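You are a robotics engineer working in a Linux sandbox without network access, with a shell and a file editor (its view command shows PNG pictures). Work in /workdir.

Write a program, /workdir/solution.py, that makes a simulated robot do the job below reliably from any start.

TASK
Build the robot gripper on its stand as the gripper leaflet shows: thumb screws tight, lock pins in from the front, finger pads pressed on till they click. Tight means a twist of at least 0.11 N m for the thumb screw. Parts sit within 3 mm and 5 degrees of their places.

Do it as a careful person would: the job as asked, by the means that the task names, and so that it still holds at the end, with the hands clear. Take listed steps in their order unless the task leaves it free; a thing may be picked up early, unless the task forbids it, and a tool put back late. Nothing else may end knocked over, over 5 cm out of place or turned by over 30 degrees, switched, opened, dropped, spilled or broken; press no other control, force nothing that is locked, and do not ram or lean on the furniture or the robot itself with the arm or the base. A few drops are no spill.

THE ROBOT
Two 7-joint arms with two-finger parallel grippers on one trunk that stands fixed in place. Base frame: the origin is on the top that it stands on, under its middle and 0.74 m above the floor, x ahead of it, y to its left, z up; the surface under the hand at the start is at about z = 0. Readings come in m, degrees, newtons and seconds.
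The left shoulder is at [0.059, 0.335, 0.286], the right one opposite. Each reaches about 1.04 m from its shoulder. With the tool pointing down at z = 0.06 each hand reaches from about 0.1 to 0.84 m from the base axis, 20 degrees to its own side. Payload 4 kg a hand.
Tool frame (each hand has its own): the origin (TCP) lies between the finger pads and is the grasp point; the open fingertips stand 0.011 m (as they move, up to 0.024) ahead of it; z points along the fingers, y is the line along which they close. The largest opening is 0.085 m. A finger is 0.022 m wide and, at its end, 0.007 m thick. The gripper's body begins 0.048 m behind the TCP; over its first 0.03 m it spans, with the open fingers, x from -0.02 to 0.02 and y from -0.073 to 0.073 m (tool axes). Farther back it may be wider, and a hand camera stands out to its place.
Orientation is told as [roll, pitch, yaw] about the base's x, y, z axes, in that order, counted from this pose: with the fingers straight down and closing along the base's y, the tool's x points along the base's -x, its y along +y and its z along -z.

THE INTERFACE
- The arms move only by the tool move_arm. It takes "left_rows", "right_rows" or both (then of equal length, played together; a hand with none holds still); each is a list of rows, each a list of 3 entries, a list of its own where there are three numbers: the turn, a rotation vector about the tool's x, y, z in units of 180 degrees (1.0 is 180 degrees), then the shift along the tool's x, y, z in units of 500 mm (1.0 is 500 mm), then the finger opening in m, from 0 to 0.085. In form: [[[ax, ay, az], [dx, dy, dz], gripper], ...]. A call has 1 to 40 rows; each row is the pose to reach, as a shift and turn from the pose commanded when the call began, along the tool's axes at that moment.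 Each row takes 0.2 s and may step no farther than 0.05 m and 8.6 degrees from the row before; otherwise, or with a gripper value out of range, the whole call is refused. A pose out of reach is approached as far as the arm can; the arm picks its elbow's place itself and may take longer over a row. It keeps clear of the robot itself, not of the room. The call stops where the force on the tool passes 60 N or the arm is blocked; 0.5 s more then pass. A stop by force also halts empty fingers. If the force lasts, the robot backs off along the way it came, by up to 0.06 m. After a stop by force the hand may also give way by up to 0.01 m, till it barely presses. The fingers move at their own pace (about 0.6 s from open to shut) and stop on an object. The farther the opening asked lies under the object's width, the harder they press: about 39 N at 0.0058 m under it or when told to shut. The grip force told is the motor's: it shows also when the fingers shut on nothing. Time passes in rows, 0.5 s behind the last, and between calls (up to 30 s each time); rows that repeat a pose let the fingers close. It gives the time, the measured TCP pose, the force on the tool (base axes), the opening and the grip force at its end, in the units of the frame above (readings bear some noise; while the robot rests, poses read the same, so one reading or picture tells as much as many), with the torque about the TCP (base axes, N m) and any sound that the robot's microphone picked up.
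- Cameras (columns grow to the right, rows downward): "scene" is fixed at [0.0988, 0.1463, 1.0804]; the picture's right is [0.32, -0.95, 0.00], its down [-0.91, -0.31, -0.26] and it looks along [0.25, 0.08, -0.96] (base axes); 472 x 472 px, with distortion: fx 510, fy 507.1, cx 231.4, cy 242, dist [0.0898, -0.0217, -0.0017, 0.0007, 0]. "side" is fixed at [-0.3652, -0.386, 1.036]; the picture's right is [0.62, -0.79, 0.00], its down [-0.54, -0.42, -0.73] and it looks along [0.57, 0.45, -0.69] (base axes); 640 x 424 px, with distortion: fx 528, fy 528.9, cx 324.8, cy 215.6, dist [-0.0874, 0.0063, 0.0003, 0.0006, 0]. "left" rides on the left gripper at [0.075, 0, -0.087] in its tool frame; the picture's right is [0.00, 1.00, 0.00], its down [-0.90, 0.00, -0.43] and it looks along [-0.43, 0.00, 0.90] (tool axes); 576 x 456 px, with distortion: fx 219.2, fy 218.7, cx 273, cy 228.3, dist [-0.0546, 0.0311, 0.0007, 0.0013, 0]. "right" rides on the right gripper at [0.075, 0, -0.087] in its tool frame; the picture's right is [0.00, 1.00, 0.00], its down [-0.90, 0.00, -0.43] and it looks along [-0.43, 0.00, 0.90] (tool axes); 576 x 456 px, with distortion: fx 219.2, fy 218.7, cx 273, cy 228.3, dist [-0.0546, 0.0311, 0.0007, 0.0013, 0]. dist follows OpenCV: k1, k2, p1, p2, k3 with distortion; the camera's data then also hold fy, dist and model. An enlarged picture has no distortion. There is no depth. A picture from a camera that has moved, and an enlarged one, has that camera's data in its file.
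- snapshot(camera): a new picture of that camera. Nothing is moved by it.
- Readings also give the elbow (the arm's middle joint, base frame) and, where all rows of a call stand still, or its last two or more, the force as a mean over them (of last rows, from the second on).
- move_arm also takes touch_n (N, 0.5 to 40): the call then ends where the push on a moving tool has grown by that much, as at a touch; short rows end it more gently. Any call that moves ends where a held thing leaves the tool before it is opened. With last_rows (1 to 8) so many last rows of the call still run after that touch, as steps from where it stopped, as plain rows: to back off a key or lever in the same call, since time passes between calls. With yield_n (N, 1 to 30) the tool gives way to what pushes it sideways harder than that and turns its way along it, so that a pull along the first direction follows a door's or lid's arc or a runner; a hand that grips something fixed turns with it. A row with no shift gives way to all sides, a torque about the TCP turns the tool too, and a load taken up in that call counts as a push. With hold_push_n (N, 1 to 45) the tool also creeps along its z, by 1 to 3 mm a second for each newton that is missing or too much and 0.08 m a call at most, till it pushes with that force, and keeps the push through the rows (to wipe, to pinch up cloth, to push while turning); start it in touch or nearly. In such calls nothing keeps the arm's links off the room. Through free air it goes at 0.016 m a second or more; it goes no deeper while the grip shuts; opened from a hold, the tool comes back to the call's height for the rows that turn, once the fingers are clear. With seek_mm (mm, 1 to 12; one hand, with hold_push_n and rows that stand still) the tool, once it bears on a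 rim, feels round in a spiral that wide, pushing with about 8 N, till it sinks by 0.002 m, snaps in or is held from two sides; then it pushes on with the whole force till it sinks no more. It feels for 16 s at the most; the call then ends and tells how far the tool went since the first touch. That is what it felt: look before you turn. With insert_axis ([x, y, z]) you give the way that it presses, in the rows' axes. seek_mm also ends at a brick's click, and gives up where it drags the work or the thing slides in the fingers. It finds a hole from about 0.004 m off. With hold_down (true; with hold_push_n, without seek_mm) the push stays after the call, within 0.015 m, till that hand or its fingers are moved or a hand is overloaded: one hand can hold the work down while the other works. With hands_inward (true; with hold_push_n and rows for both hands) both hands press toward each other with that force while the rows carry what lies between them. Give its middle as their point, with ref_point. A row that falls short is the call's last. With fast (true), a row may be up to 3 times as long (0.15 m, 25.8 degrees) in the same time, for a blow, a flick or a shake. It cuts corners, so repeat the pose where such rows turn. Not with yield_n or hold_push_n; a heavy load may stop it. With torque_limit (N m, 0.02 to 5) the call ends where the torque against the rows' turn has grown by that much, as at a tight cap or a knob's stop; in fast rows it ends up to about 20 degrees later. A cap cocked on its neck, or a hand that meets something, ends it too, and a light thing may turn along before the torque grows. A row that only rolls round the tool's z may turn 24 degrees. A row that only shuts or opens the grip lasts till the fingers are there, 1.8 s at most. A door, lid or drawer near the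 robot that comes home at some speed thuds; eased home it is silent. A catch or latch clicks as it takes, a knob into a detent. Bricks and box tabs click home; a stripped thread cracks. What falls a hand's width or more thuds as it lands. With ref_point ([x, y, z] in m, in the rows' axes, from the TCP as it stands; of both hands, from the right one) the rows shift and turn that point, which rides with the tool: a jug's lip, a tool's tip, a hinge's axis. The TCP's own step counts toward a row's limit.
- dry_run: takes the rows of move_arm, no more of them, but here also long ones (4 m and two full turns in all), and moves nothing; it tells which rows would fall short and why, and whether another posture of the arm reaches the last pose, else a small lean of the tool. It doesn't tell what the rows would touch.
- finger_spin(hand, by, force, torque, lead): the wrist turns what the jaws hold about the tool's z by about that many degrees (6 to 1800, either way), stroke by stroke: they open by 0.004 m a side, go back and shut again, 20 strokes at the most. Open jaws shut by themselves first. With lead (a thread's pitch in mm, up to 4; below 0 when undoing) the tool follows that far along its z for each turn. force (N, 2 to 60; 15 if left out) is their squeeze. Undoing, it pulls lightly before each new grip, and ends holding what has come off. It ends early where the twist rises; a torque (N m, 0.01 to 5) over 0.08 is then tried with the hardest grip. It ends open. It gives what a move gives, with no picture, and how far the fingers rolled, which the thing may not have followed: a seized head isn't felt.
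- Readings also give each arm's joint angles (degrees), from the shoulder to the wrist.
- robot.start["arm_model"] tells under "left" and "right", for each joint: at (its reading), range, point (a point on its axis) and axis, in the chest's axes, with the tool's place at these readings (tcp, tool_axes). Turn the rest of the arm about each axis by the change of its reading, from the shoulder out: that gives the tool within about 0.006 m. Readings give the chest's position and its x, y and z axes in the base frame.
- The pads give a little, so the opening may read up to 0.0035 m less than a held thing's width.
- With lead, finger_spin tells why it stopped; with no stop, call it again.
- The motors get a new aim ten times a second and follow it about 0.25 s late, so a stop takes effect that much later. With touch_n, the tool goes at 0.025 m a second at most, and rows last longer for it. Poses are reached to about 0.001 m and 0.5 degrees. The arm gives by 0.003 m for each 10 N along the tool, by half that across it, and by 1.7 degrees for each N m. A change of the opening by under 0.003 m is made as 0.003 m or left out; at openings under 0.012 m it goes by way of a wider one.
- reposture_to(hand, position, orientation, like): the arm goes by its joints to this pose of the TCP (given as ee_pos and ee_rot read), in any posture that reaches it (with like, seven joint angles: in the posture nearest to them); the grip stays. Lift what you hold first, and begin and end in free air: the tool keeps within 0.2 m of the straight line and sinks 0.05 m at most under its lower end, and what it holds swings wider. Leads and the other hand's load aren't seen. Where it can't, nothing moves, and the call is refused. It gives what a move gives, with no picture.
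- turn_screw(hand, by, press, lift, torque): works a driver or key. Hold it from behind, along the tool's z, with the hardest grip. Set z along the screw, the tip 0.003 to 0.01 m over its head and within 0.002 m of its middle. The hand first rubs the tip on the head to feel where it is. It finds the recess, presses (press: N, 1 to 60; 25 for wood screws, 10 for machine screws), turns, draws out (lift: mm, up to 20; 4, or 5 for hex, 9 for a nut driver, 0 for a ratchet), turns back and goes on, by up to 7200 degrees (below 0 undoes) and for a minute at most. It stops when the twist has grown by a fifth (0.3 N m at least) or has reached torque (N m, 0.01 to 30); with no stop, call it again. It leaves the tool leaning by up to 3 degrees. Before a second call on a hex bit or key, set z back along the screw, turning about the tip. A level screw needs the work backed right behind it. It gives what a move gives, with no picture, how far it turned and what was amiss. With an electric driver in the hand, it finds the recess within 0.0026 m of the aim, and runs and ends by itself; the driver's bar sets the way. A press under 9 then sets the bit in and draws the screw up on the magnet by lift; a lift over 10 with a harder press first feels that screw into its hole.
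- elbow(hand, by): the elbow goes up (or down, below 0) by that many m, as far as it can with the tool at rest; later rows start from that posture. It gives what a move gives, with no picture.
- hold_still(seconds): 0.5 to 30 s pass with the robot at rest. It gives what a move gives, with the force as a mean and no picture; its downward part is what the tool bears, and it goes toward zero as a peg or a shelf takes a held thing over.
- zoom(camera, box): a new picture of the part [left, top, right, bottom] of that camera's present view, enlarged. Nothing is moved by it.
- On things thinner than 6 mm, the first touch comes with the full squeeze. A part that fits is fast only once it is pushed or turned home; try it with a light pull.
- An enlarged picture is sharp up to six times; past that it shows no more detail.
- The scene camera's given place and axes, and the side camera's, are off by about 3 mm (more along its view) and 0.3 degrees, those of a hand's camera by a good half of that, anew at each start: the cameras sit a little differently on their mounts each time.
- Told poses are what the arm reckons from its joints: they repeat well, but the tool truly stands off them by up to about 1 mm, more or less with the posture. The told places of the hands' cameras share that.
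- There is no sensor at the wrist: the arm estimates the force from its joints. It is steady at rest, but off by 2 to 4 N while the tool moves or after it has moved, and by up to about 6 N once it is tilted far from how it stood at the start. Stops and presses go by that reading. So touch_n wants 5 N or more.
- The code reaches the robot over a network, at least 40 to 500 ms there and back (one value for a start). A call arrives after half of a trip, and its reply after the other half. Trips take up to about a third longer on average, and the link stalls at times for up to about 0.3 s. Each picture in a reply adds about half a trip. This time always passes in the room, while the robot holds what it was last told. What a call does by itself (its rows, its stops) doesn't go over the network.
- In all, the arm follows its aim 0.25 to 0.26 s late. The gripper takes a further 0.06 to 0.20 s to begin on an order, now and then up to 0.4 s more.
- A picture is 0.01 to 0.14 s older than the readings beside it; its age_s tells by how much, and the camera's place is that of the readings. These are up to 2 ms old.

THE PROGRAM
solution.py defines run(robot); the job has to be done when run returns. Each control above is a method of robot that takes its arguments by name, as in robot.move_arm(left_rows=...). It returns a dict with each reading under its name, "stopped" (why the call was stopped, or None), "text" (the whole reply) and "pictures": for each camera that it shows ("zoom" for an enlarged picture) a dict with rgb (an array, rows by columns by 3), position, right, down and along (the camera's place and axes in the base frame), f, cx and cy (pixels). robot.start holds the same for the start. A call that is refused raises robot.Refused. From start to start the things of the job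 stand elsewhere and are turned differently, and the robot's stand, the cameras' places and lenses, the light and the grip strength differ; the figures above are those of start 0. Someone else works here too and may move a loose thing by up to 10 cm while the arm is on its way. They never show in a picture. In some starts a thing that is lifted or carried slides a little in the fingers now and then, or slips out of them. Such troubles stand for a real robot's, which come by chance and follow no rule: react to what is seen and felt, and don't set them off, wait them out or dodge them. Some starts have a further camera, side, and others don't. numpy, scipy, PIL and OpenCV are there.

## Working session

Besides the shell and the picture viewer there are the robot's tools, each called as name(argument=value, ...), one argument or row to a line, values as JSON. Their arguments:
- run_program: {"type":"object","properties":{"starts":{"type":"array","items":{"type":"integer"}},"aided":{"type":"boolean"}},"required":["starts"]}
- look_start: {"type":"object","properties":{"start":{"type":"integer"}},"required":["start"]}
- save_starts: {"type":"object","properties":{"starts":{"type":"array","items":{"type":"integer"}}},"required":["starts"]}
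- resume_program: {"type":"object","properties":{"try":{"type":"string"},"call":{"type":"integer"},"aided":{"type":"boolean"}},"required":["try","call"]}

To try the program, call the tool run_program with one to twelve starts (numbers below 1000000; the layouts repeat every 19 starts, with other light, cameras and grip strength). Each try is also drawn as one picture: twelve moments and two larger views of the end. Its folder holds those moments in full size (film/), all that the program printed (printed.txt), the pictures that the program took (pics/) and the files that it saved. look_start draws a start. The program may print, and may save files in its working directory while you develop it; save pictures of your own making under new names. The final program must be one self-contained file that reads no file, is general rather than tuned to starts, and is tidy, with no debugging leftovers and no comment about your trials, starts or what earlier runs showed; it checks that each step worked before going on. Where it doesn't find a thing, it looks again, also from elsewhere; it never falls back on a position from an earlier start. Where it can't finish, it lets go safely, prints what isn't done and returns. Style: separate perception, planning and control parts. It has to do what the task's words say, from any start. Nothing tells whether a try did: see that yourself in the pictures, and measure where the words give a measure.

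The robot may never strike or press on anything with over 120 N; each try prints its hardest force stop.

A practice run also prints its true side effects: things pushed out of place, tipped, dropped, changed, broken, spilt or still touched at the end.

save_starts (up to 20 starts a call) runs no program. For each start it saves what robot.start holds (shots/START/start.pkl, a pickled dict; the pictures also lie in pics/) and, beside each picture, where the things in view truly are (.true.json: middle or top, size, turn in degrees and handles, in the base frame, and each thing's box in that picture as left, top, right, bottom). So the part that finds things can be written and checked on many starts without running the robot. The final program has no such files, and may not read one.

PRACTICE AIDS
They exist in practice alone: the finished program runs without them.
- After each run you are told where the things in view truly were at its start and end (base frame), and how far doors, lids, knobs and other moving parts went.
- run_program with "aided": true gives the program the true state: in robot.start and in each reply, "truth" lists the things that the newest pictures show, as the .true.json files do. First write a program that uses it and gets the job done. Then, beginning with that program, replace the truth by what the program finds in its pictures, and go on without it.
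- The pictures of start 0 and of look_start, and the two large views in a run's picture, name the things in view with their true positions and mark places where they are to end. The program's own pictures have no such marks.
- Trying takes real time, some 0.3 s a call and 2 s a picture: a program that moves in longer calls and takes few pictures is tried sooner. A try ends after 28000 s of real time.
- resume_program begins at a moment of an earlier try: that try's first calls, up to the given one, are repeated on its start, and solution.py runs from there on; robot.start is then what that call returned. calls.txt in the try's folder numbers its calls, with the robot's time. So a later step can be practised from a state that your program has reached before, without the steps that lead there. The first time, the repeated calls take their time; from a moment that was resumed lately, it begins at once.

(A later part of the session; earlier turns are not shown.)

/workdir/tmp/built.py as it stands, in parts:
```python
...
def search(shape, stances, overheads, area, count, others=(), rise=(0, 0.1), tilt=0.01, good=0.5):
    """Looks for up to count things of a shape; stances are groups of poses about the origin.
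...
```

run_program(
  starts=[77,63,65,66,69,80],
)

```text
start 77: the program ran to its end; ended at 1734 s after 844 calls; force stops 0; side effects: none; picture: runs/037_start77/film.png
truly, at the start (base frame, m): jaw rack middle [0.146, 0.577, 0.018], turned -97.0 degrees; gripper finger middle [0.36, 0.69, 0.042], turned -90.0 degrees; lock pin middle [0.236, 0.674, 0.026], turned -90.0 degrees; jaw sensor middle [0.292, 0.513, 0.033], turned -90.0 degrees; jaw rack middle [0.2, 0.332, 0.018], turned 111.0 degrees; gripper finger middle [0.288, 0.209, 0.042], turned -111.0 degrees; lock pin middle [0.156, 0.196, 0.026], turned -93.0 degrees; jaw sensor middle [0.202, 0.032, 0.033], turned -93.0 degrees; jaw pinion middle [0.493, 0.63, 0.012], turned 163.0 degrees; gripper cover middle [0.269, 0.079, 0.019], turned -93.0 degrees; wrist camera middle [0.18, 0.39, 0.01], turned 34.0 degrees; finger pad middle [0.226, 0.525, 0.019], turned -90.0 degrees; thumb screw middle [0.292, 0.565, 0.027], turned 90.0 degrees; finger pad middle [0.137, 0.048, 0.019], turned -93.0 degrees; thumb screw middle [0.205, 0.084, 0.027], turned 87.0 degrees; right parts board middle [0.203, 0.114, 0.018], turned -93.0 degrees
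truly, at the end (base frame, m): jaw rack middle [0.315, 0.353, 0.076], turned 90.0 degrees; gripper finger middle [0.308, 0.332, 0.109], turned 90.0 degrees; lock pin middle [0.301, 0.326, 0.085], turned -90.0 degrees; jaw sensor middle [0.275, 0.422, 0.069], turned -90.0 degrees; jaw rack middle [0.301, 0.368, 0.076], turned -90.0 degrees; gripper finger middle [0.308, 0.389, 0.109], turned -90.0 degrees; lock pin middle [0.302, 0.395, 0.085], turned -92.0 degrees; jaw sensor middle [0.275, 0.298, 0.069], turned 90.0 degrees; jaw pinion middle [0.308, 0.36, 0.07], turned 0.0 degrees; gripper cover middle [0.308, 0.36, 0.073], turned 90.0 degrees; wrist camera middle [0.27, 0.36, 0.063], turned -90.0 degrees; finger pad middle [0.308, 0.379, 0.136], turned 90.0 degrees; thumb screw middle [0.308, 0.424, 0.081], turned -117.0 degrees; finger pad middle [0.308, 0.342, 0.136], turned 90.0 degrees; thumb screw middle [0.308, 0.296, 0.081], turned 167.0 degrees
Looking again: the lock pin can't be gripped as it seems to lie.
The gripper is built.
calls 844 cpu 198

start 63: the program ran to its end; ended at 2041 s after 888 calls; force stops 0; side effects: none; picture: runs/037_start63/film.png
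truly, at the start (base frame, m): jaw rack middle [0.569, 0.288, 0.018], turned 39.0 degrees; gripper finger middle [0.383, 0.297, 0.042], turned -62.0 degrees; lock pin middle [0.248, 0.281, 0.026], turned -78.0 degrees; jaw sensor middle [0.336, 0.135, 0.033], turned -78.0 degrees; jaw rack middle [0.183, -0.099, 0.018], turned 166.0 degrees; gripper finger middle [0.341, -0.189, 0.042], turned -97.0 degrees; lock pin middle [0.217, -0.189, 0.026], turned -97.0 degrees; jaw sensor middle [0.252, -0.356, 0.033], turned -97.0 degrees; jaw pinion middle [0.275, 0.031, 0.012], turned -60.0 degrees; gripper cover middle [0.322, -0.314, 0.019], turned -97.0 degrees; wrist camera middle [0.148, -0.246, 0.016], turned -139.0 degrees; finger pad middle [0.275, 0.119, 0.019], turned 113.0 degrees; thumb screw middle [0.325, 0.186, 0.027], turned 102.0 degrees; finger pad middle [0.211, -0.32, 0.019], turned 155.0 degrees; thumb screw middle [0.259, -0.304, 0.027], turned 83.0 degrees; left parts board middle [0.315, 0.214, 0.018], turned -78.0 degrees
truly, at the end (base frame, m): jaw rack middle [0.365, -0.048, 0.076], turned 90.0 degrees; gripper finger middle [0.358, -0.069, 0.109], turned 90.0 degrees; lock pin middle [0.351, -0.075, 0.085], turned -91.0 degrees; jaw sensor middle [0.325, 0.022, 0.069], turned 90.0 degrees; jaw rack middle [0.351, -0.031, 0.076], turned -90.0 degrees; gripper finger middle [0.359, -0.01, 0.109], turned -90.0 degrees; lock pin middle [0.352, -0.005, 0.085], turned -89.0 degrees; jaw sensor middle [0.325, -0.102, 0.069], turned 90.0 degrees; jaw pinion middle [0.358, -0.04, 0.07], turned -153.0 degrees; gripper cover middle [0.358, -0.04, 0.073], turned 90.0 degrees; wrist camera middle [0.32, -0.04, 0.063], turned -90.0 degrees; finger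 pad middle [0.359, -0.02, 0.136], turned -91.0 degrees; thumb screw middle [0.358, 0.024, 0.081], turned -116.0 degrees; finger pad middle [0.359, -0.059, 0.136], turned 90.0 degrees; thumb screw middle [0.358, -0.104, 0.081], turned 137.0 degrees
Looking again: the pinion isn't where it was.
Trying again: the lock pin doesn't go in.
The gripper is built.
calls 888 cpu 198

start 65: the program ran to its end; ended at 1090 s after 571 calls; force stops 0; side effects: cover screw on the floor; picture: runs/037_start65/film.png
truly, at the start (base frame, m): jaw rack middle [0.139, 0.2, 0.018], turned 163.0 degrees; gripper finger middle [0.399, 0.391, 0.042], turned -31.0 degrees; lock pin middle [0.294, 0.363, 0.026], turned -88.0 degrees; jaw sensor middle [0.357, 0.204, 0.033], turned -88.0 degrees; jaw rack middle [0.165, -0.213, 0.018], turned -138.0 degrees; gripper finger middle [0.448, -0.114, 0.042], turned -99.0 degrees; lock pin middle [0.324, -0.109, 0.026], turned -99.0 degrees; jaw sensor middle [0.353, -0.277, 0.033], turned -99.0 degrees; jaw pinion middle [0.195, 0.276, 0.012], turned -104.0 degrees; gripper cover middle [0.424, -0.238, 0.019], turned -99.0 degrees; wrist camera middle [0.264, -0.332, 0.01], turned 107.0 degrees; finger pad middle [0.29, 0.214, 0.019], turned -88.0 degrees; thumb screw middle [0.293, 0.255, 0.026], turned -14.0 degrees; finger pad middle [0.289, -0.255, 0.019], turned -99.0 degrees; thumb screw middle [0.361, -0.226, 0.027], turned 81.0 degrees; gripper leaflet middle [0.632, 0.164, 0.133], turned -91.0 degrees
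truly, at the end (base frame, m): jaw rack middle [0.352, 0.067, 0.076], turned -91.0 degrees; gripper finger middle [0.399, 0.391, 0.042], turned -31.0 degrees; lock pin middle [0.294, 0.363, 0.026], turned -88.0 degrees; jaw sensor middle [0.357, 0.204, 0.033], turned -88.0 degrees; jaw rack middle [0.365, 0.053, 0.076], turned 90.0 degrees; gripper finger middle [0.448, -0.114, 0.042], turned -99.0 degrees; lock pin middle [0.324, -0.109, 0.026], turned -99.0 degrees; jaw sensor middle [0.353, -0.277, 0.033], turned -99.0 degrees; jaw pinion middle [0.358, 0.06, 0.07], turned 5.0 degrees; gripper cover middle [0.359, 0.06, 0.073], turned -90.0 degrees; wrist camera middle [0.264, -0.332, 0.01], turned 107.0 degrees; finger pad middle [0.29, 0.214, 0.019], turned -88.0 degrees; thumb screw middle [0.768, -0.324, -0.73], turned -68.0 degrees; finger pad middle [0.289, -0.255, 0.019], turned -99.0 degrees; thumb screw middle [0.358, 0.124, 0.081], turned -114.0 degrees
Looking again: the rack isn't where it was.
Trying again: the right arm was stopped on its way (stopped (right hand): the held thing left the tool).
Looking again: the thumb screw has slipped out of the fingers.
Giving up: no thumb screw is found (Unfinished).
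Not done: thumb screw, finger, finger, lock pin, lock pin, finger pad, finger pad, sensor, sensor, wrist camera.
calls 571 cpu 242

start 66: the program ran to its end; ended at 1905 s after 835 calls; force stops 0; side effects: none; picture: runs/037_start66/film.png
truly, at the start (base frame, m): jaw rack middle [0.422, 0.002, 0.018], turned -122.0 degrees; gripper finger middle [0.293, 0.185, 0.042], turned -95.0 degrees; lock pin middle [0.168, 0.18, 0.026], turned -95.0 degrees; jaw sensor middle [0.21, 0.015, 0.033], turned -95.0 degrees; jaw rack middle [0.211, -0.138, 0.018], turned -74.0 degrees; gripper finger middle [0.349, -0.277, 0.042], turned 155.0 degrees; lock pin middle [0.209, -0.302, 0.026], turned -86.0 degrees; jaw sensor middle [0.275, -0.459, 0.033], turned -86.0 degrees; jaw pinion middle [0.163, -0.01, 0.02], turned -11.0 degrees; gripper cover middle [0.336, -0.405, 0.019], turned -86.0 degrees; wrist camera middle [0.508, -0.17, 0.01], turned 95.0 degrees; finger pad middle [0.149, 0.045, 0.019], turned 6.0 degrees; thumb screw middle [0.214, 0.067, 0.027], turned 85.0 degrees; finger pad middle [0.209, -0.452, 0.019], turned -86.0 degrees; thumb screw middle [0.272, -0.407, 0.027], turned 94.0 degrees; right parts board middle [0.266, -0.378, 0.018], turned -86.0 degrees
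truly, at the end (base frame, m): jaw rack middle [0.352, -0.132, 0.076], turned -89.0 degrees; gripper finger middle [0.359, -0.168, 0.109], turned 90.0 degrees; lock pin middle [0.352, -0.174, 0.085], turned -90.0 degrees; jaw sensor middle [0.325, -0.078, 0.069], turned -90.0 degrees; jaw rack middle [0.365, -0.147, 0.076], turned 90.0 degrees; gripper finger middle [0.359, -0.11, 0.109], turned -89.0 degrees; lock pin middle [0.352, -0.105, 0.085], turned -87.0 degrees; jaw sensor middle [0.325, -0.202, 0.069], turned 90.0 degrees; jaw pinion middle [0.358, -0.14, 0.07], turned -119.0 degrees; gripper cover middle [0.358, -0.14, 0.073], turned -90.0 degrees; wrist camera middle [0.32, -0.14, 0.063], turned -90.0 degrees; finger pad middle [0.359, -0.12, 0.136], turned -90.0 degrees; thumb screw middle [0.358, -0.076, 0.081], turned -43.0 degrees; finger pad middle [0.359, -0.158, 0.136], turned 90.0 degrees; thumb screw middle [0.358, -0.204, 0.081], turned 31.0 degrees
Trying again: the right arm was stopped on its way (stopped (right hand): the held thing left the tool).
Looking again: the cover has slipped out of the fingers.
Trying again: the right arm was stopped on its way (stopped (right hand): the held thing left the tool).
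Looking again: the sensor has slipped out of the fingers.
The gripper is built.
calls 835 cpu 208

start 69: the program ran to its end; ended at 1629 s after 790 calls; force stops 0; side effects: none; picture: runs/037_start69/film.png
truly, at the start (base frame, m): jaw rack middle [0.284, 0.43, 0.023], turned 95.0 degrees; gripper finger middle [0.379, 0.615, 0.042], turned -118.0 degrees; lock pin middle [0.262, 0.66, 0.026], turned -118.0 degrees; jaw sensor middle [0.235, 0.492, 0.033], turned -118.0 degrees; jaw rack middle [0.394, -0.084, 0.018], turned 129.0 degrees; gripper finger middle [0.367, 0.191, 0.042], turned -16.0 degrees; lock pin middle [0.259, 0.196, 0.026], turned -101.0 degrees; jaw sensor middle [0.283, 0.027, 0.033], turned -101.0 degrees; jaw pinion middle [0.199, 0.289, 0.012], turned -6.0 degrees; gripper cover middle [0.356, 0.064, 0.019], turned -101.0 degrees; wrist camera middle [0.479, 0.061, 0.01], turned -55.0 degrees; finger pad middle [0.163, 0.53, 0.019], turned -30.0 degrees; thumb screw middle [0.26, 0.538, 0.027], turned 62.0 degrees; finger pad middle [0.221, 0.052, 0.019], turned -101.0 degrees; thumb screw middle [0.293, 0.078, 0.027], turned 79.0 degrees; right parts board middle [0.295, 0.108, 0.018], turned -101.0 degrees
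truly, at the end (base frame, m): jaw rack middle [0.351, 0.318, 0.076], turned -90.0 degrees; gripper finger middle [0.359, 0.282, 0.109], turned 90.0 degrees; lock pin middle [0.352, 0.276, 0.085], turned -89.0 degrees; jaw sensor middle [0.325, 0.372, 0.069], turned 90.0 degrees; jaw rack middle [0.365, 0.303, 0.076], turned 90.0 degrees; gripper finger middle [0.358, 0.34, 0.109], turned -90.0 degrees; lock pin middle [0.351, 0.345, 0.085], turned -91.0 degrees; jaw sensor middle [0.325, 0.248, 0.069], turned 90.0 degrees; jaw pinion middle [0.358, 0.31, 0.07], turned 0.0 degrees; gripper cover middle [0.358, 0.31, 0.073], turned -90.0 degrees; wrist camera middle [0.32, 0.31, 0.063], turned -90.0 degrees; finger pad middle [0.358, 0.33, 0.136], turned -90.0 degrees; thumb screw middle [0.358, 0.374, 0.081], turned -73.0 degrees; finger pad middle [0.359, 0.292, 0.136], turned 90.0 degrees; thumb screw middle [0.358, 0.246, 0.081], turned 140.0 degrees
The gripper is built.
calls 790 cpu 188

start 80: the program ran to its end; ended at 1714 s after 826 calls; force stops 0; side effects: none; picture: runs/037_start80/film.png
truly, at the start (base frame, m): jaw rack middle [0.05, 0.551, 0.018], turned -120.0 degrees; gripper finger middle [0.36, 0.64, 0.042], turned -90.0 degrees; lock pin middle [0.236, 0.624, 0.026], turned -90.0 degrees; jaw sensor middle [0.292, 0.463, 0.033], turned -90.0 degrees; jaw rack middle [0.254, -0.106, 0.018], turned 130.0 degrees; gripper finger middle [0.353, 0.208, 0.042], turned -27.0 degrees; lock pin middle [0.249, 0.169, 0.026], turned -85.0 degrees; jaw sensor middle [0.318, 0.013, 0.033], turned -85.0 degrees; jaw pinion middle [0.499, 0.545, 0.012], turned 63.0 degrees; gripper cover middle [0.378, 0.068, 0.019], turned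 -85.0 degrees; wrist camera middle [0.361, 0.384, 0.016], turned -134.0 degrees; finger pad middle [0.226, 0.475, 0.019], turned -90.0 degrees; thumb screw middle [0.241, 0.597, 0.018], turned 147.0 degrees; finger pad middle [0.265, 0.035, 0.019], turned -127.0 degrees; thumb screw middle [0.314, 0.065, 0.027], turned 95.0 degrees; gripper leaflet middle [0.595, 0.243, 0.133], turned -97.0 degrees
truly, at the end (base frame, m): jaw rack middle [0.301, 0.319, 0.076], turned -90.0 degrees; gripper finger middle [0.308, 0.281, 0.109], turned 90.0 degrees; lock pin middle [0.302, 0.275, 0.085], turned -90.0 degrees; jaw sensor middle [0.275, 0.372, 0.069], turned -89.0 degrees; jaw rack middle [0.315, 0.302, 0.076], turned 90.0 degrees; gripper finger middle [0.308, 0.339, 0.109], turned -90.0 degrees; lock pin middle [0.301, 0.345, 0.085], turned -90.0 degrees; jaw sensor middle [0.275, 0.248, 0.069], turned 90.0 degrees; jaw pinion middle [0.308, 0.31, 0.07], turned -30.0 degrees; gripper cover middle [0.308, 0.31, 0.073], turned -90.0 degrees; wrist camera middle [0.27, 0.31, 0.063], turned -91.0 degrees; finger pad middle [0.308, 0.329, 0.136], turned -91.0 degrees; thumb screw middle [0.308, 0.374, 0.081], turned -124.0 degrees; finger pad middle [0.308, 0.291, 0.136], turned -90.0 degrees; thumb screw middle [0.308, 0.246, 0.081], turned 139.0 degrees
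Looking again: the pinion isn't where it was.
The gripper is built.
calls 826 cpu 216
```

```bash
cd /workdir; ALL=1 W=200 dev/lg 037_start65 "==== thumb screw 1" | grep -v "zoom\|  \. " | head -30; grep -h "left the tool" runs/03[1-7]*/log.txt | grep '^#' | cut -c1-170
```

```text
==== thumb screw 1 (state_442) cpu 200
#443 repo l   > 473.4 440.3 362.8 | -0.1 0.0 180.0 F 0.6 -0.4 0.9 w85.1 q=[-14, 16, 1, 78, 0, 87, 15] 
#444 move l n1 d0.0 g85  > 473.2 440.6 362.5 | -0.1 0.0 180.0 F 1.0 -1.0 0.9 w85.1  
#449 repo l   > 222.9 440.3 362.7 | -0.2 0.1 180.0 F 0.5 -0.1 2.3 w85.1 q=[-31, -16, 2, 110, 1, 87, 33] 
#450 move l n1 d0.0 g85  > 223.5 440.5 362.8 | -0.1 0.0 180.0 F 0.5 -0.1 2.2 w85.1  
#455 repo l   > 223.4 200.6 362.9 | -0.1 0.0 179.9 F 0.9 -0.7 0.0 w85.1 q=[37, -14, -1, 108, 0, 86, -38] 
#456 move l n1 d0.0 g85  > 223.4 200.7 362.9 | -0.1 0.0 180.0 F 0.9 -0.7 0.0 w85.1  
#461 repo l   > 474.0 201.1 362.4 | -0.1 -0.1 180.0 F -0.3 -0.8 1.5 w85.1 q=[19, 17, 2, 76, 0, 87, -17] 
#462 move l n1 d0.0 g85  > 473.5 200.7 362.7 | -0.1 0.0 180.0 F -0.6 -0.8 1.5 w85.1  
#467 repo l   > 398.0 329.1 791.1 | 31.4 60.2 -145.0 F 0.9 2.8 -0.2 w85.1 q=[1, -20, 0, 60, 0, 75, -17] 
#468 repo r   > 473.6 -39.5 363.0 | -0.1 -0.1 -179.9 F -2.5 1.8 0.6 w30.5 q=[34, 27, -1, 61, 0, 92, -35] 
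#469 move r n1 d0.0 g85  > 473.6 -39.5 363.0 | -0.1 0.0 -179.9 F -2.5 1.8 0.6 w84.8  
#474 repo r   > 223.0 -39.7 362.9 | -0.1 0.1 -179.9 F -0.8 1.1 -0.2 w84.8 q=[56, 3, -4, 93, 0, 84, -60] 
#475 move r n1 d0.0 g85  > 223.0 -39.7 362.8 | -0.1 0.0 -179.9 F -0.7 1.1 -0.2 w84.8  
#480 repo r   > 222.9 -280.1 362.9 | -0.1 0.0 -179.9 F -0.3 0.2 2.2 w84.8 q=[18, -20, 1, 112, 0, 88, -17] 
#481 move r n1 d0.0 g85  > 223.4 -280.0 362.9 | -0.1 0.0 -179.9 F -0.2 0.2 2.1 w84.8  
#486 repo r   > 473.5 -279.9 363.2 | -0.1 -0.1 -179.9 F -0.1 2.2 1.2 w84.8 q=[7, 14, 1, 80, 0, 86, -6] 
#487 move r n1 d0.0 g85  > 473.6 -280.0 363.1 | -0.1 0.0 -179.9 F -0.2 2.1 1.3 w84.8  
#492 repo r   > 435.9 -390.6 175.1 | -20.0 6.0 87.7 F -1.9 -0.1 1.0 w84.8 q=[-1, 9, 5, 130, 10, 21, -94] 
#493 move r n1 d0.0 g85  > 436.0 -390.5 175.3 | -20.0 6.0 87.7 F -1.9 -0.1 1.0 w84.8  
#495 repo r   > 463.0 -364.9 171.1 | 20.2 9.7 152.0 F -2.5 -1.2 0.8 w84.8 q=[11, 26, 0, 106, 26, 57, -57] 
#496 move r n1 d0.0 g85  > 462.9 -365.1 171.3 | 20.1 9.8 151.9 F -2.4 -1.2 0.8 w84.8  
#498 repo r   > 445.4 -381.6 175.3 | -20.1 5.7 87.9 F -1.5 2.4 0.8 w84.8 q=[0, 10, 5, 129, 10, 21, -95] 
#499 move r n1 d0.0 g85  > 445.5 -381.4 175.3 | -20.1 5.7 88.0 F -1.5 2.4 0.8 w84.8  
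#501 repo r   > 470.9 -354.9 170.3 | 20.4 9.9 152.0 F -3.2 0.7 0.6 w84.8 q=[13, 27, 1, 104, 25, 58, -57] 
#502 move r n1 d0.0 g85  > 470.9 -354.7 170.6 | 20.4 10.0 151.9 F -3.0 0.6 0.7 w84.8  
#504 repo r   > 399.0 -328.9 790.5 | -60.9 29.1 105.0 F -0.9 0.0 2.3 w84.8 q=[1, -20, 0, 60, 1, 75, -58] 
#505 repo l   > 493.0 460.3 362.4 | -0.1 -0.3 90.1 F -0.6 -1.5 1.0 w85.1 q=[-18, 19, -2, 73, 1, 88, 106] 
#506 move l n1 d0.0 g85  > 493.1 460.3 362.5 | -0.1 -0.3 90.1 F -0.6 -1.5 1.1 w85.1  
#511 repo l   > 242.4 460.4 363.0 | -0.3 0.1 90.0 F 0.6 -0.2 0.5 w85.1 q=[-32, -12, 3, 107, 0, 85, 125] 
#565 move r n6 d16.5 g12  > 125.2 167.7 42.6 | -0.1 -0.9 9.1 F -0.2 0.6 1.1 w12.7  STOP row 1 the held thing left the tool
#653 repo r   > 288.2 -218.3 218.8 | 0.2 -7.1 -98.7 F -1.7 1.1 0.5 w0.0 q=[34, 3, 2, 122, 6, 60, 46] heard: thud stopped (right hand): the held thing left the tool
#217 move r n4 d20.0 g0 touch=25 > 423.5 -238.4 52.8 | 0.0 0.1 -99.3 F 0.2 0.8 0.0 w17.9  STOP row 4 the held thing left the tool
#638 move r n3 d98.0 g0  > 357.9 23.2 199.3 | 0.0 -0.3 -90.4 F -1.4 1.2 -1.9 w0.0  STOP row 3 the held thing left the tool
#224 repo l   > 280.6 258.9 213.5 | -0.2 -26.4 -126.4 F -0.1 -1.7 -0.6 w0.0 q=[-9, 10, -2, 122, -20, 68, -36] heard: thud stopped (left hand): the held thing left the too
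#457 move r n6 d92.0 g0  > 358.7 -76.1 156.1 | -0.6 -0.4 -75.0 F 0.9 -1.7 0.8 w0.0  stops so far: 1, the hardest at 73 N STOP row 3 the held thing left the tool
#151 move l n4 d158.1 g0  > 405.5 -109.5 190.5 | -0.1 0.2 -141.6 F 0.1 0.0 1.0 w0.0  STOP row 4 the held thing left the tool
#374 move l n4 d134.1 g0  > 285.7 204.2 202.5 | 0.1 0.1 -111.0 F 1.9 -0.8 -0.5 w0.0  STOP row 4 the held thing left the tool
#791 repo r   > 239.4 126.3 234.8 | -0.2 -0.1 -129.2 F 0.2 -0.2 -0.5 w0.0 q=[69, 28, 1, 83, -1, 69, -17] heard: thud stopped (right hand): the held thing left the tool
#297 repo r   > 92.6 72.1 297.2 | -10.1 -2.3 -26.4 F -1.5 1.4 0.4 w0.0 q=[84, 21, 0, 83, -1, 86, 69] heard: thud, thud stopped (right hand): the held thing left the tool
#179 repo r   > 341.2 -394.2 218.2 | 0.1 0.0 102.3 F -0.3 -0.5 0.8 w0.0 q=[-72, 13, -68, 119, 14, 57, -81] heard: thud stopped (right hand): the held thing left the tool
#489 move r n6 d16.5 g12  > 144.0 182.5 43.7 | 0.0 -1.2 -4.9 F 0.5 0.0 1.0 w12.7  STOP row 1 the held thing left the tool
#617 repo r   > 258.3 -15.9 219.8 | 0.2 0.0 -118.9 F 0.2 -0.4 -0.1 w0.0 q=[55, 14, -3, 107, 1, 58, 2] heard: thud stopped (right hand): the held thing left the tool
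```

View /workdir/runs/037_start65/film.png

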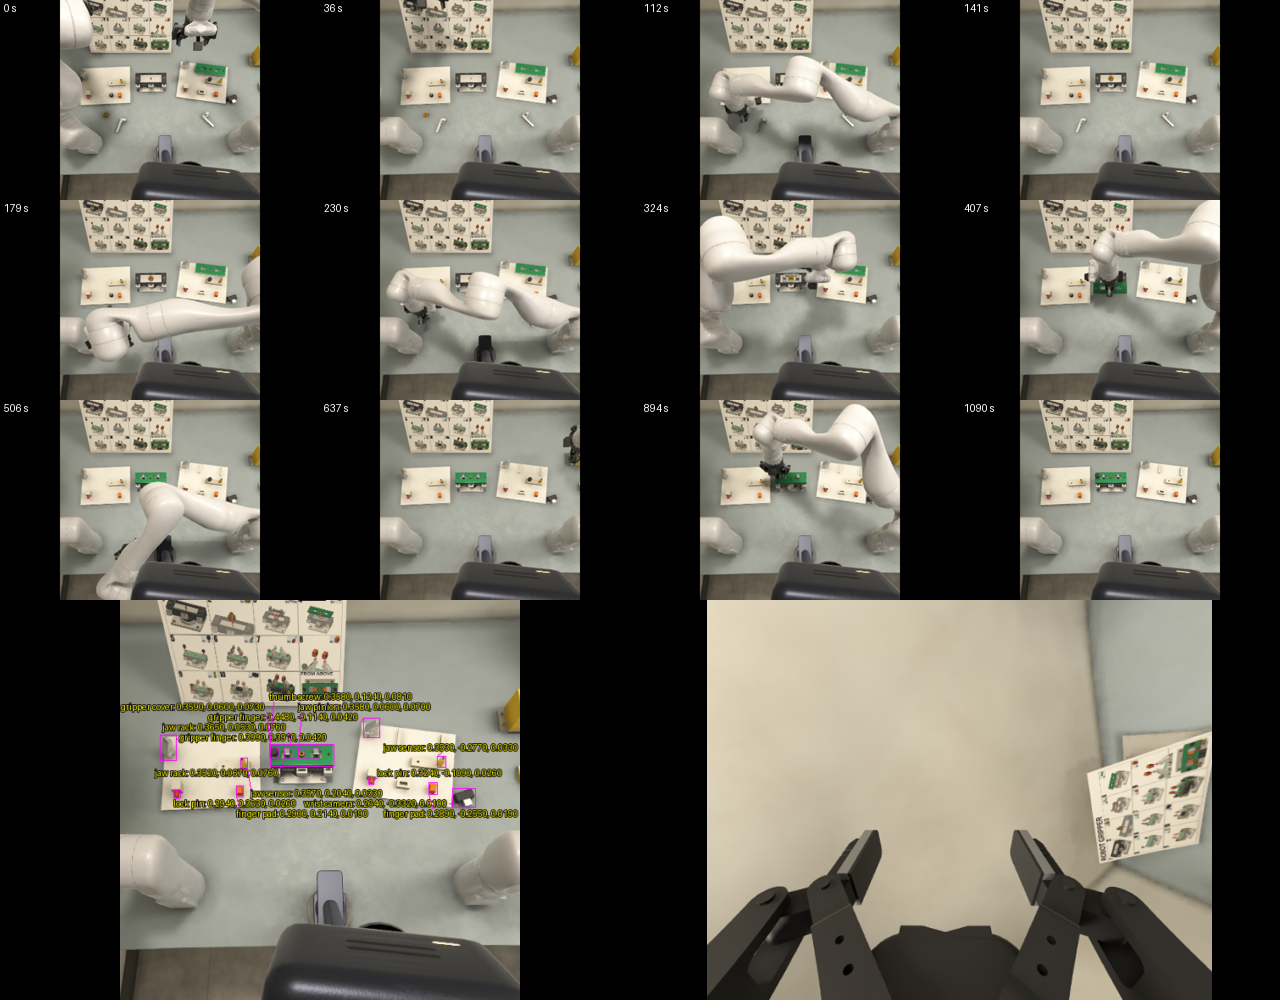

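```bash
cd /workdir; ALL=1 W=200 dev/lg 037_start65 "==== thumb screw 0" | grep -v "zoom\|  \. " | head -64; grep -n "^29[5-9]\|^30[0-1]" runs/037_start65/calls.txt | cut -c1-250 | head; for r in runs/03[1-7]*; do n=$(grep -c "has slipped" $r/log.txt 2>/dev/null); echo -n "${r#runs/}:$n "; done
```

```text
==== thumb screw 0 (state_252) cpu 145
== plan thumb screw right w=11.0 tilt 30>60 to=bench grip <0.00 -16.81 -0.61 | -23.5 -23.5 -87.8> 6.2s
#253 repo r   > 339.4 243.1 220.0 | -1.3 -29.7 166.6 F -1.3 2.3 -0.2 w85.1 q=[51, 61, 1, 30, -28, 101, -67] 
#254 move r n1 d0.0 g22  > 339.5 243.1 219.9 | -0.8 -29.6 165.9 F -1.8 2.0 1.6 w22.1  
#256 move r n4 d124.3 g22  > 338.5 243.0 95.8 | 0.0 -30.0 165.8 F -2.3 0.4 0.8 w22.1  
#258 move r n1 d30.0 g22  > 323.9 246.9 69.1 | 0.0 -29.9 166.2 F 0.2 0.6 0.3 w22.1  
#259 move r n8 d30.0 g22 touch=8 > 309.5 250.8 43.7 | -0.1 -29.9 166.2 F 0.0 1.9 1.0 w22.1  
#261 move r n1 d0.3 g22  > 309.4 250.7 43.9 | -0.1 -29.9 167.1 F -1.6 1.6 0.3 w22.1  
#262 move r n1 d0.0 g0  > 309.3 250.7 44.0 | -0.1 -29.9 167.1 F -1.6 1.9 1.2 w10.9  
#264 move r n4 d20.0 g0 touch=25 > 309.3 251.1 63.5 | -0.1 -29.9 167.1 F -1.7 1.7 0.3 w10.9  
  * like 0.9486
#266 move r n4 d156.3 g0  > 309.3 250.5 220.4 | 0.0 -29.8 167.1 F -2.7 1.4 -0.4 w10.9  
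#267 repo r   > 81.8 131.0 219.6 | -14.5 59.2 -5.3 F -3.5 0.9 -0.3 w10.9 q=[43, 58, -38, 72, -20, 90, 114] 
  * like 0.9155
#269 move r n4 d149.8 g0  > 81.7 130.8 69.4 | -14.8 59.4 -5.4 F -3.7 0.7 -0.7 w10.9  
  * like 0.9234
#271 move r n11 d31.7 g0 touch=8 > 81.5 131.0 38.7 | -14.9 59.3 -5.5 F -2.8 1.2 -0.8 w10.9  
#272 move r n7 d8.0 g0 touch=5 > 81.6 131.0 30.2 | -14.9 59.3 -5.4 F -2.7 -0.4 -0.7 w10.9  
#273 move r n1 d0.0 g22  > 81.6 131.0 30.2 | -14.9 59.3 -5.5 F -2.7 -0.3 -0.5 w21.6  
#275 move r n3 d20.0 g22  > 99.0 134.8 40.7 | -14.8 59.3 -5.5 F -3.2 1.4 -0.3 w21.6  
#276 move r n2 d40.0 g22  > 132.9 141.8 60.5 | -14.8 59.3 -5.4 F -2.7 1.8 0.3 w21.6  
#278 move r n4 d159.7 g22  > 132.8 141.8 220.8 | -14.8 59.2 -5.4 F -2.8 1.1 0.6 w21.6  
== plan thumb screw right w=19.9 tilt 31>60 to=seat grip <0.00 -19.93 36.79 | -90.7 -90.7 -52.4> 5.5s
#279 repo r   > 444.4 16.6 442.5 | 15.2 13.7 -42.5 F -0.6 1.5 1.8 w21.6 q=[20, 21, -20, 61, -8, 86, 97] 
#280 repo r   > 398.5 -329.1 791.5 | 64.7 7.6 -93.5 F -1.8 0.4 1.3 w21.6 q=[-1, -20, 0, 60, -1, 75, 82] 
#281 repo r   > 373.5 32.2 468.7 | 22.0 -11.6 -52.6 F -0.7 1.7 2.1 w21.6 q=[44, 12, -22, 70, 24, 85, 65] 
#282 repo r   > 15.5 136.7 219.7 | -8.7 -29.9 9.7 F -2.2 -0.2 1.1 w21.6 q=[89, 43, -44, 80, 49, 94, 49] 
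#283 move r n1 d0.0 g31  > 15.5 136.7 220.0 | -8.7 -29.8 9.7 F -2.1 -0.1 1.1 w30.8  
#285 move r n4 d138.9 g31  > 13.7 137.0 81.4 | -8.8 -30.0 9.7 F -0.6 1.7 1.1 w30.8  
#287 move r n1 d30.3 g31  > 30.6 134.8 55.0 | -8.8 -29.9 9.2 F -0.6 0.4 2.7 w30.8  
#288 move r n8 d30.0 g31 touch=8 > 45.2 132.9 29.6 | -8.7 -29.9 9.2 F -0.2 0.0 0.9 w30.8  
#290 move r n1 d0.4 g31  > 45.0 133.0 29.7 | -8.7 -29.9 9.2 F -0.2 0.1 0.8 w30.8  
#291 move r n1 d0.0 g0  > 45.0 133.0 29.6 | -8.7 -29.9 9.2 F -0.2 0.1 0.8 w19.6  
#293 move r n4 d20.0 g0 touch=25 > 45.9 132.9 49.3 | -8.7 -29.9 9.2 F -1.2 0.4 -0.4 w19.6  
  * like 0.9552
#295 move r n5 d170.7 g0  > 45.2 132.3 220.5 | -8.7 -29.9 9.2 F -1.2 -0.6 1.6 w19.6  
#296 repo r   > 46.1 133.0 321.4 | -8.7 -29.8 9.2 F -2.4 1.4 0.9 w19.6 q=[86, 36, -45, 71, 46, 104, 60] 
#297 repo r   > 92.6 72.1 297.2 | -10.1 -2.3 -26.4 F -1.5 1.4 0.4 w0.0 q=[84, 21, 0, 83, -1, 86, 69] heard: thud, thud stopped (right hand): the held thing left the tool
!! Trying again: the right arm was stopped on its way (stopped (right hand): the held thing left the tool; the commanded pose is now the measured one).
!! Looking again: the thumb screw has slipped out of the fingers.
#298 repo r   > 388.1 -27.1 529.4 | 25.7 9.8 -66.2 F -0.6 1.2 0.3 w0.0 q=[46, 1, 4, 71, -1, 81, 69] heard: thud, thud, thud, thud
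#299 repo r   > 398.5 -328.7 791.1 | 63.6 18.8 -99.1 F -1.4 0.5 2.2 w0.0 q=[-1, -20, 0, 60, 0, 75, 70] 
#300 repo l   > 360.4 52.2 494.8 | 22.2 14.2 -163.1 F 1.3 2.2 1.0 w85.1 q=[39, -5, -3, 82, 0, 76, -56] 
#301 repo l   > 85.0 34.2 263.9 | -6.1 -11.1 121.4 F 0.7 -0.2 1.2 w85.1 q=[83, 11, -2, 104, 1, 78, -27] 
#302 move l n1 d0.0 g85  > 85.4 34.1 264.0 | -6.0 -11.1 121.5 F 0.7 -0.3 1.2 w85.1  
#304 repo l   > 53.2 98.5 384.4 | -12.1 -2.5 90.6 F 1.6 0.6 0.2 w85.1 q=[100, -8, -5, 101, 10, 93, -15] 
#305 repo l   > 50.2 141.3 248.9 | -19.3 2.9 57.8 F 1.2 -0.7 -0.2 w85.1 q=[120, -18, -4, 135, 21, 62, -12] 
#306 move l n1 d0.0 g85  > 49.5 141.5 248.9 | -19.5 2.8 57.8 F 1.3 -0.6 -0.3 w85.1  
#308 repo l   > 298.2 58.6 238.8 | -16.1 -23.4 63.7 F 1.0 1.7 0.9 w85.1 q=[73, 14, 1, 112, 31, 63, 31] 
#309 move l n1 d0.0 g85  > 297.8 58.5 239.0 | -16.2 -23.4 63.7 F 0.9 1.7 0.9 w85.1  
#311 repo l   > 397.9 329.4 790.9 | -48.2 50.6 124.6 F 1.4 5.2 -0.7 w85.1 q=[1, -20, 0, 60, 1, 75, 31] 
#312 repo r   > 320.1 85.7 242.7 | -2.4 -26.9 -31.0 F 0.2 -0.5 0.7 w0.0 q=[73, 33, -1, 79, 26, 79, 67] 
#313 move r n1 d0.0 g85  > 320.0 84.7 242.9 | -2.5 -26.9 -31.0 F 0.2 -0.4 0.8 w84.8  
  * seated thumb screw 0.2641 0.04645 0.8995
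  * seated thumb screw 0.2197 0.2619 0.933
#315 repo r   > 398.4 -329.4 791.6 | 63.0 20.6 -100.3 F -1.5 -0.1 1.3 w84.8 q=[1, -20, 0, 60, 1, 75, 66] 
#316 repo l   > 358.8 63.2 244.3 | -0.2 -11.9 61.3 F 1.3 1.7 1.3 w85.1 q=[49, 19, -2, 97, 12, 69, 63] 
#317 move l n1 d0.0 g85  > 358.9 63.0 244.8 | -0.3 -11.8 61.4 F 1.3 1.3 1.1 w85.1  
#319 repo l   > 398.5 329.3 791.5 | -62.1 24.3 102.2 F 1.2 4.3 0.7 w85.1 q=[1, -20, 0, 60, 1, 76, 63] 
#320 repo r   > 357.0 57.0 244.5 | 0.9 -12.0 -61.3 F -1.8 0.6 0.0 w84.8 q=[57, 31, -3, 78, 13, 77, 55] 
#321 move r n1 d0.0 g85  > 357.5 56.8 244.3 | 0.8 -12.0 -61.4 F -2.3 0.7 -0.2 w84.8  
#323 repo r   > 398.5 -329.0 791.2 | 60.3 31.0 -106.4 F -1.0 0.6 1.4 w84.8 q=[1, -20, 0, 60, 1, 75, 55] 
#324 repo l   > 473.1 440.4 362.6 | -0.2 0.0 180.0 F 0.3 -0.3 0.3 w85.1 q=[-13, 16, 3, 78, -1, 86, 16] 
#325 move l n1 d0.0 g85  > 473.1 440.5 362.5 | -0.2 0.1 179.9 F 0.5 -0.2 0.4 w85.1  
295:295 514.8 s move_arm
296:296 516.4 s reposture_to
297:297 519.5 s reposture_to
298:298 522.5 s reposture_to
299:299 525.1 s reposture_to
300:300 527.8 s reposture_to
301:301 530.5 s reposture_to
031_start32:0 031_start33:0 031_start34:0 031_start35:0 031_start36:0 031_start37:1 032_start34:0 033_start38: 033_start45: 034_start58:0 034_start59:0 034_start60:0 034_start61:0 034_start62:0 034_start65:0 034_start67:0 034_start68:0 035_start58:0 035_start60:0 035_start63:1 035_start65:1 035_start66:1 035_start69:1 036_start58:2 036_start60:0 037_start63:0 037_start65:1 037_start66:2 037_start69:0 037_start77:0 037_start80:0 
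```

```bash
cd /workdir; cat > tmp/carry.py <<'E'
import re,glob,sys,numpy as np
rows=[]
for d in sorted(glob.glob('runs/%s_*'%sys.argv[1])):
    try: log=open(d+'/log.txt').read().splitlines(); times={int(l.split()[0]):float(l.split()[1]) for l in open(d+'/calls.txt') if l[0].isdigit()}
    except OSError: continue
    held={'l':False,'r':False}; z={'l':0,'r':0}; name=''
    for l in log:
        if l.startswith('===='): name=l[5:].split('(')[0]
        m=re.match(r'#(\d+) (\w+) ([lr]) (.*?)> (\S+) (\S+) (\S+) \|.* w([\d.]+)',l)
        if not m: continue
        n,k,h,o=int(m[1]),m[2],m[3],m[4]; zz=float(m[7])
        g=re.search(r' g(\d+)',o)
        if g: held[h]=g[1]=='0' and float(m[8])>3
        if float(m[8])<3: held[h]=False
        if held[h] and k=='repo' and n-1 in times: rows.append((max(zz,z[h]),(zz+z[h])/2,times[n]-times[n-1],d[5:],n,name))
        z[h]=zz
a=np.array([r[:3] for r in rows]); print(len(a),'mean z',np.average(a[:,1],weights=a[:,2]),'time',a[:,2].sum())
for lo,hi in ((0,160),(160,200),(200,240),(240,300),(300,400),(400,600),(600,1000)):
    m=(a[:,0]>=lo)&(a[:,0]<hi); print(lo,hi,m.sum(),round(a[m,2].sum()))
for r in rows:
    if r[0]>400: print(r[0],round(r[2],1),*r[3:])
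E
python tmp/carry.py '03[1467]'
```

```text
425 mean z 230.55423195436964 time 1525.3000000000002
0 160 1 9
160 200 1 8
200 240 351 1261
240 300 11 40
300 400 49 162
400 600 8 37
600 1000 4 9
457.4 3.0 034_start65 454 thumb screw 0 
791.5 2.6 034_start65 455 thumb screw 0 
791.5 2.9 034_start65 456 thumb screw 0 
455.8 2.8 034_start65 457 thumb screw 0 
432.7 5.1 034_start67 702 wrist camera 0 
432.7 4.3 034_start67 703 wrist camera 0 
572.9 2.7 036_start58 909 wrist camera 0 
791.1 3.4 036_start58 910 wrist camera 0 
791.1 0.1 036_start58 911 wrist camera 0 
517.4 1.5 036_start58 912 wrist camera 0 
419.6 3.1 037_start63 163 rack 1 
419.6 14.3 037_start63 164 rack 1 
```

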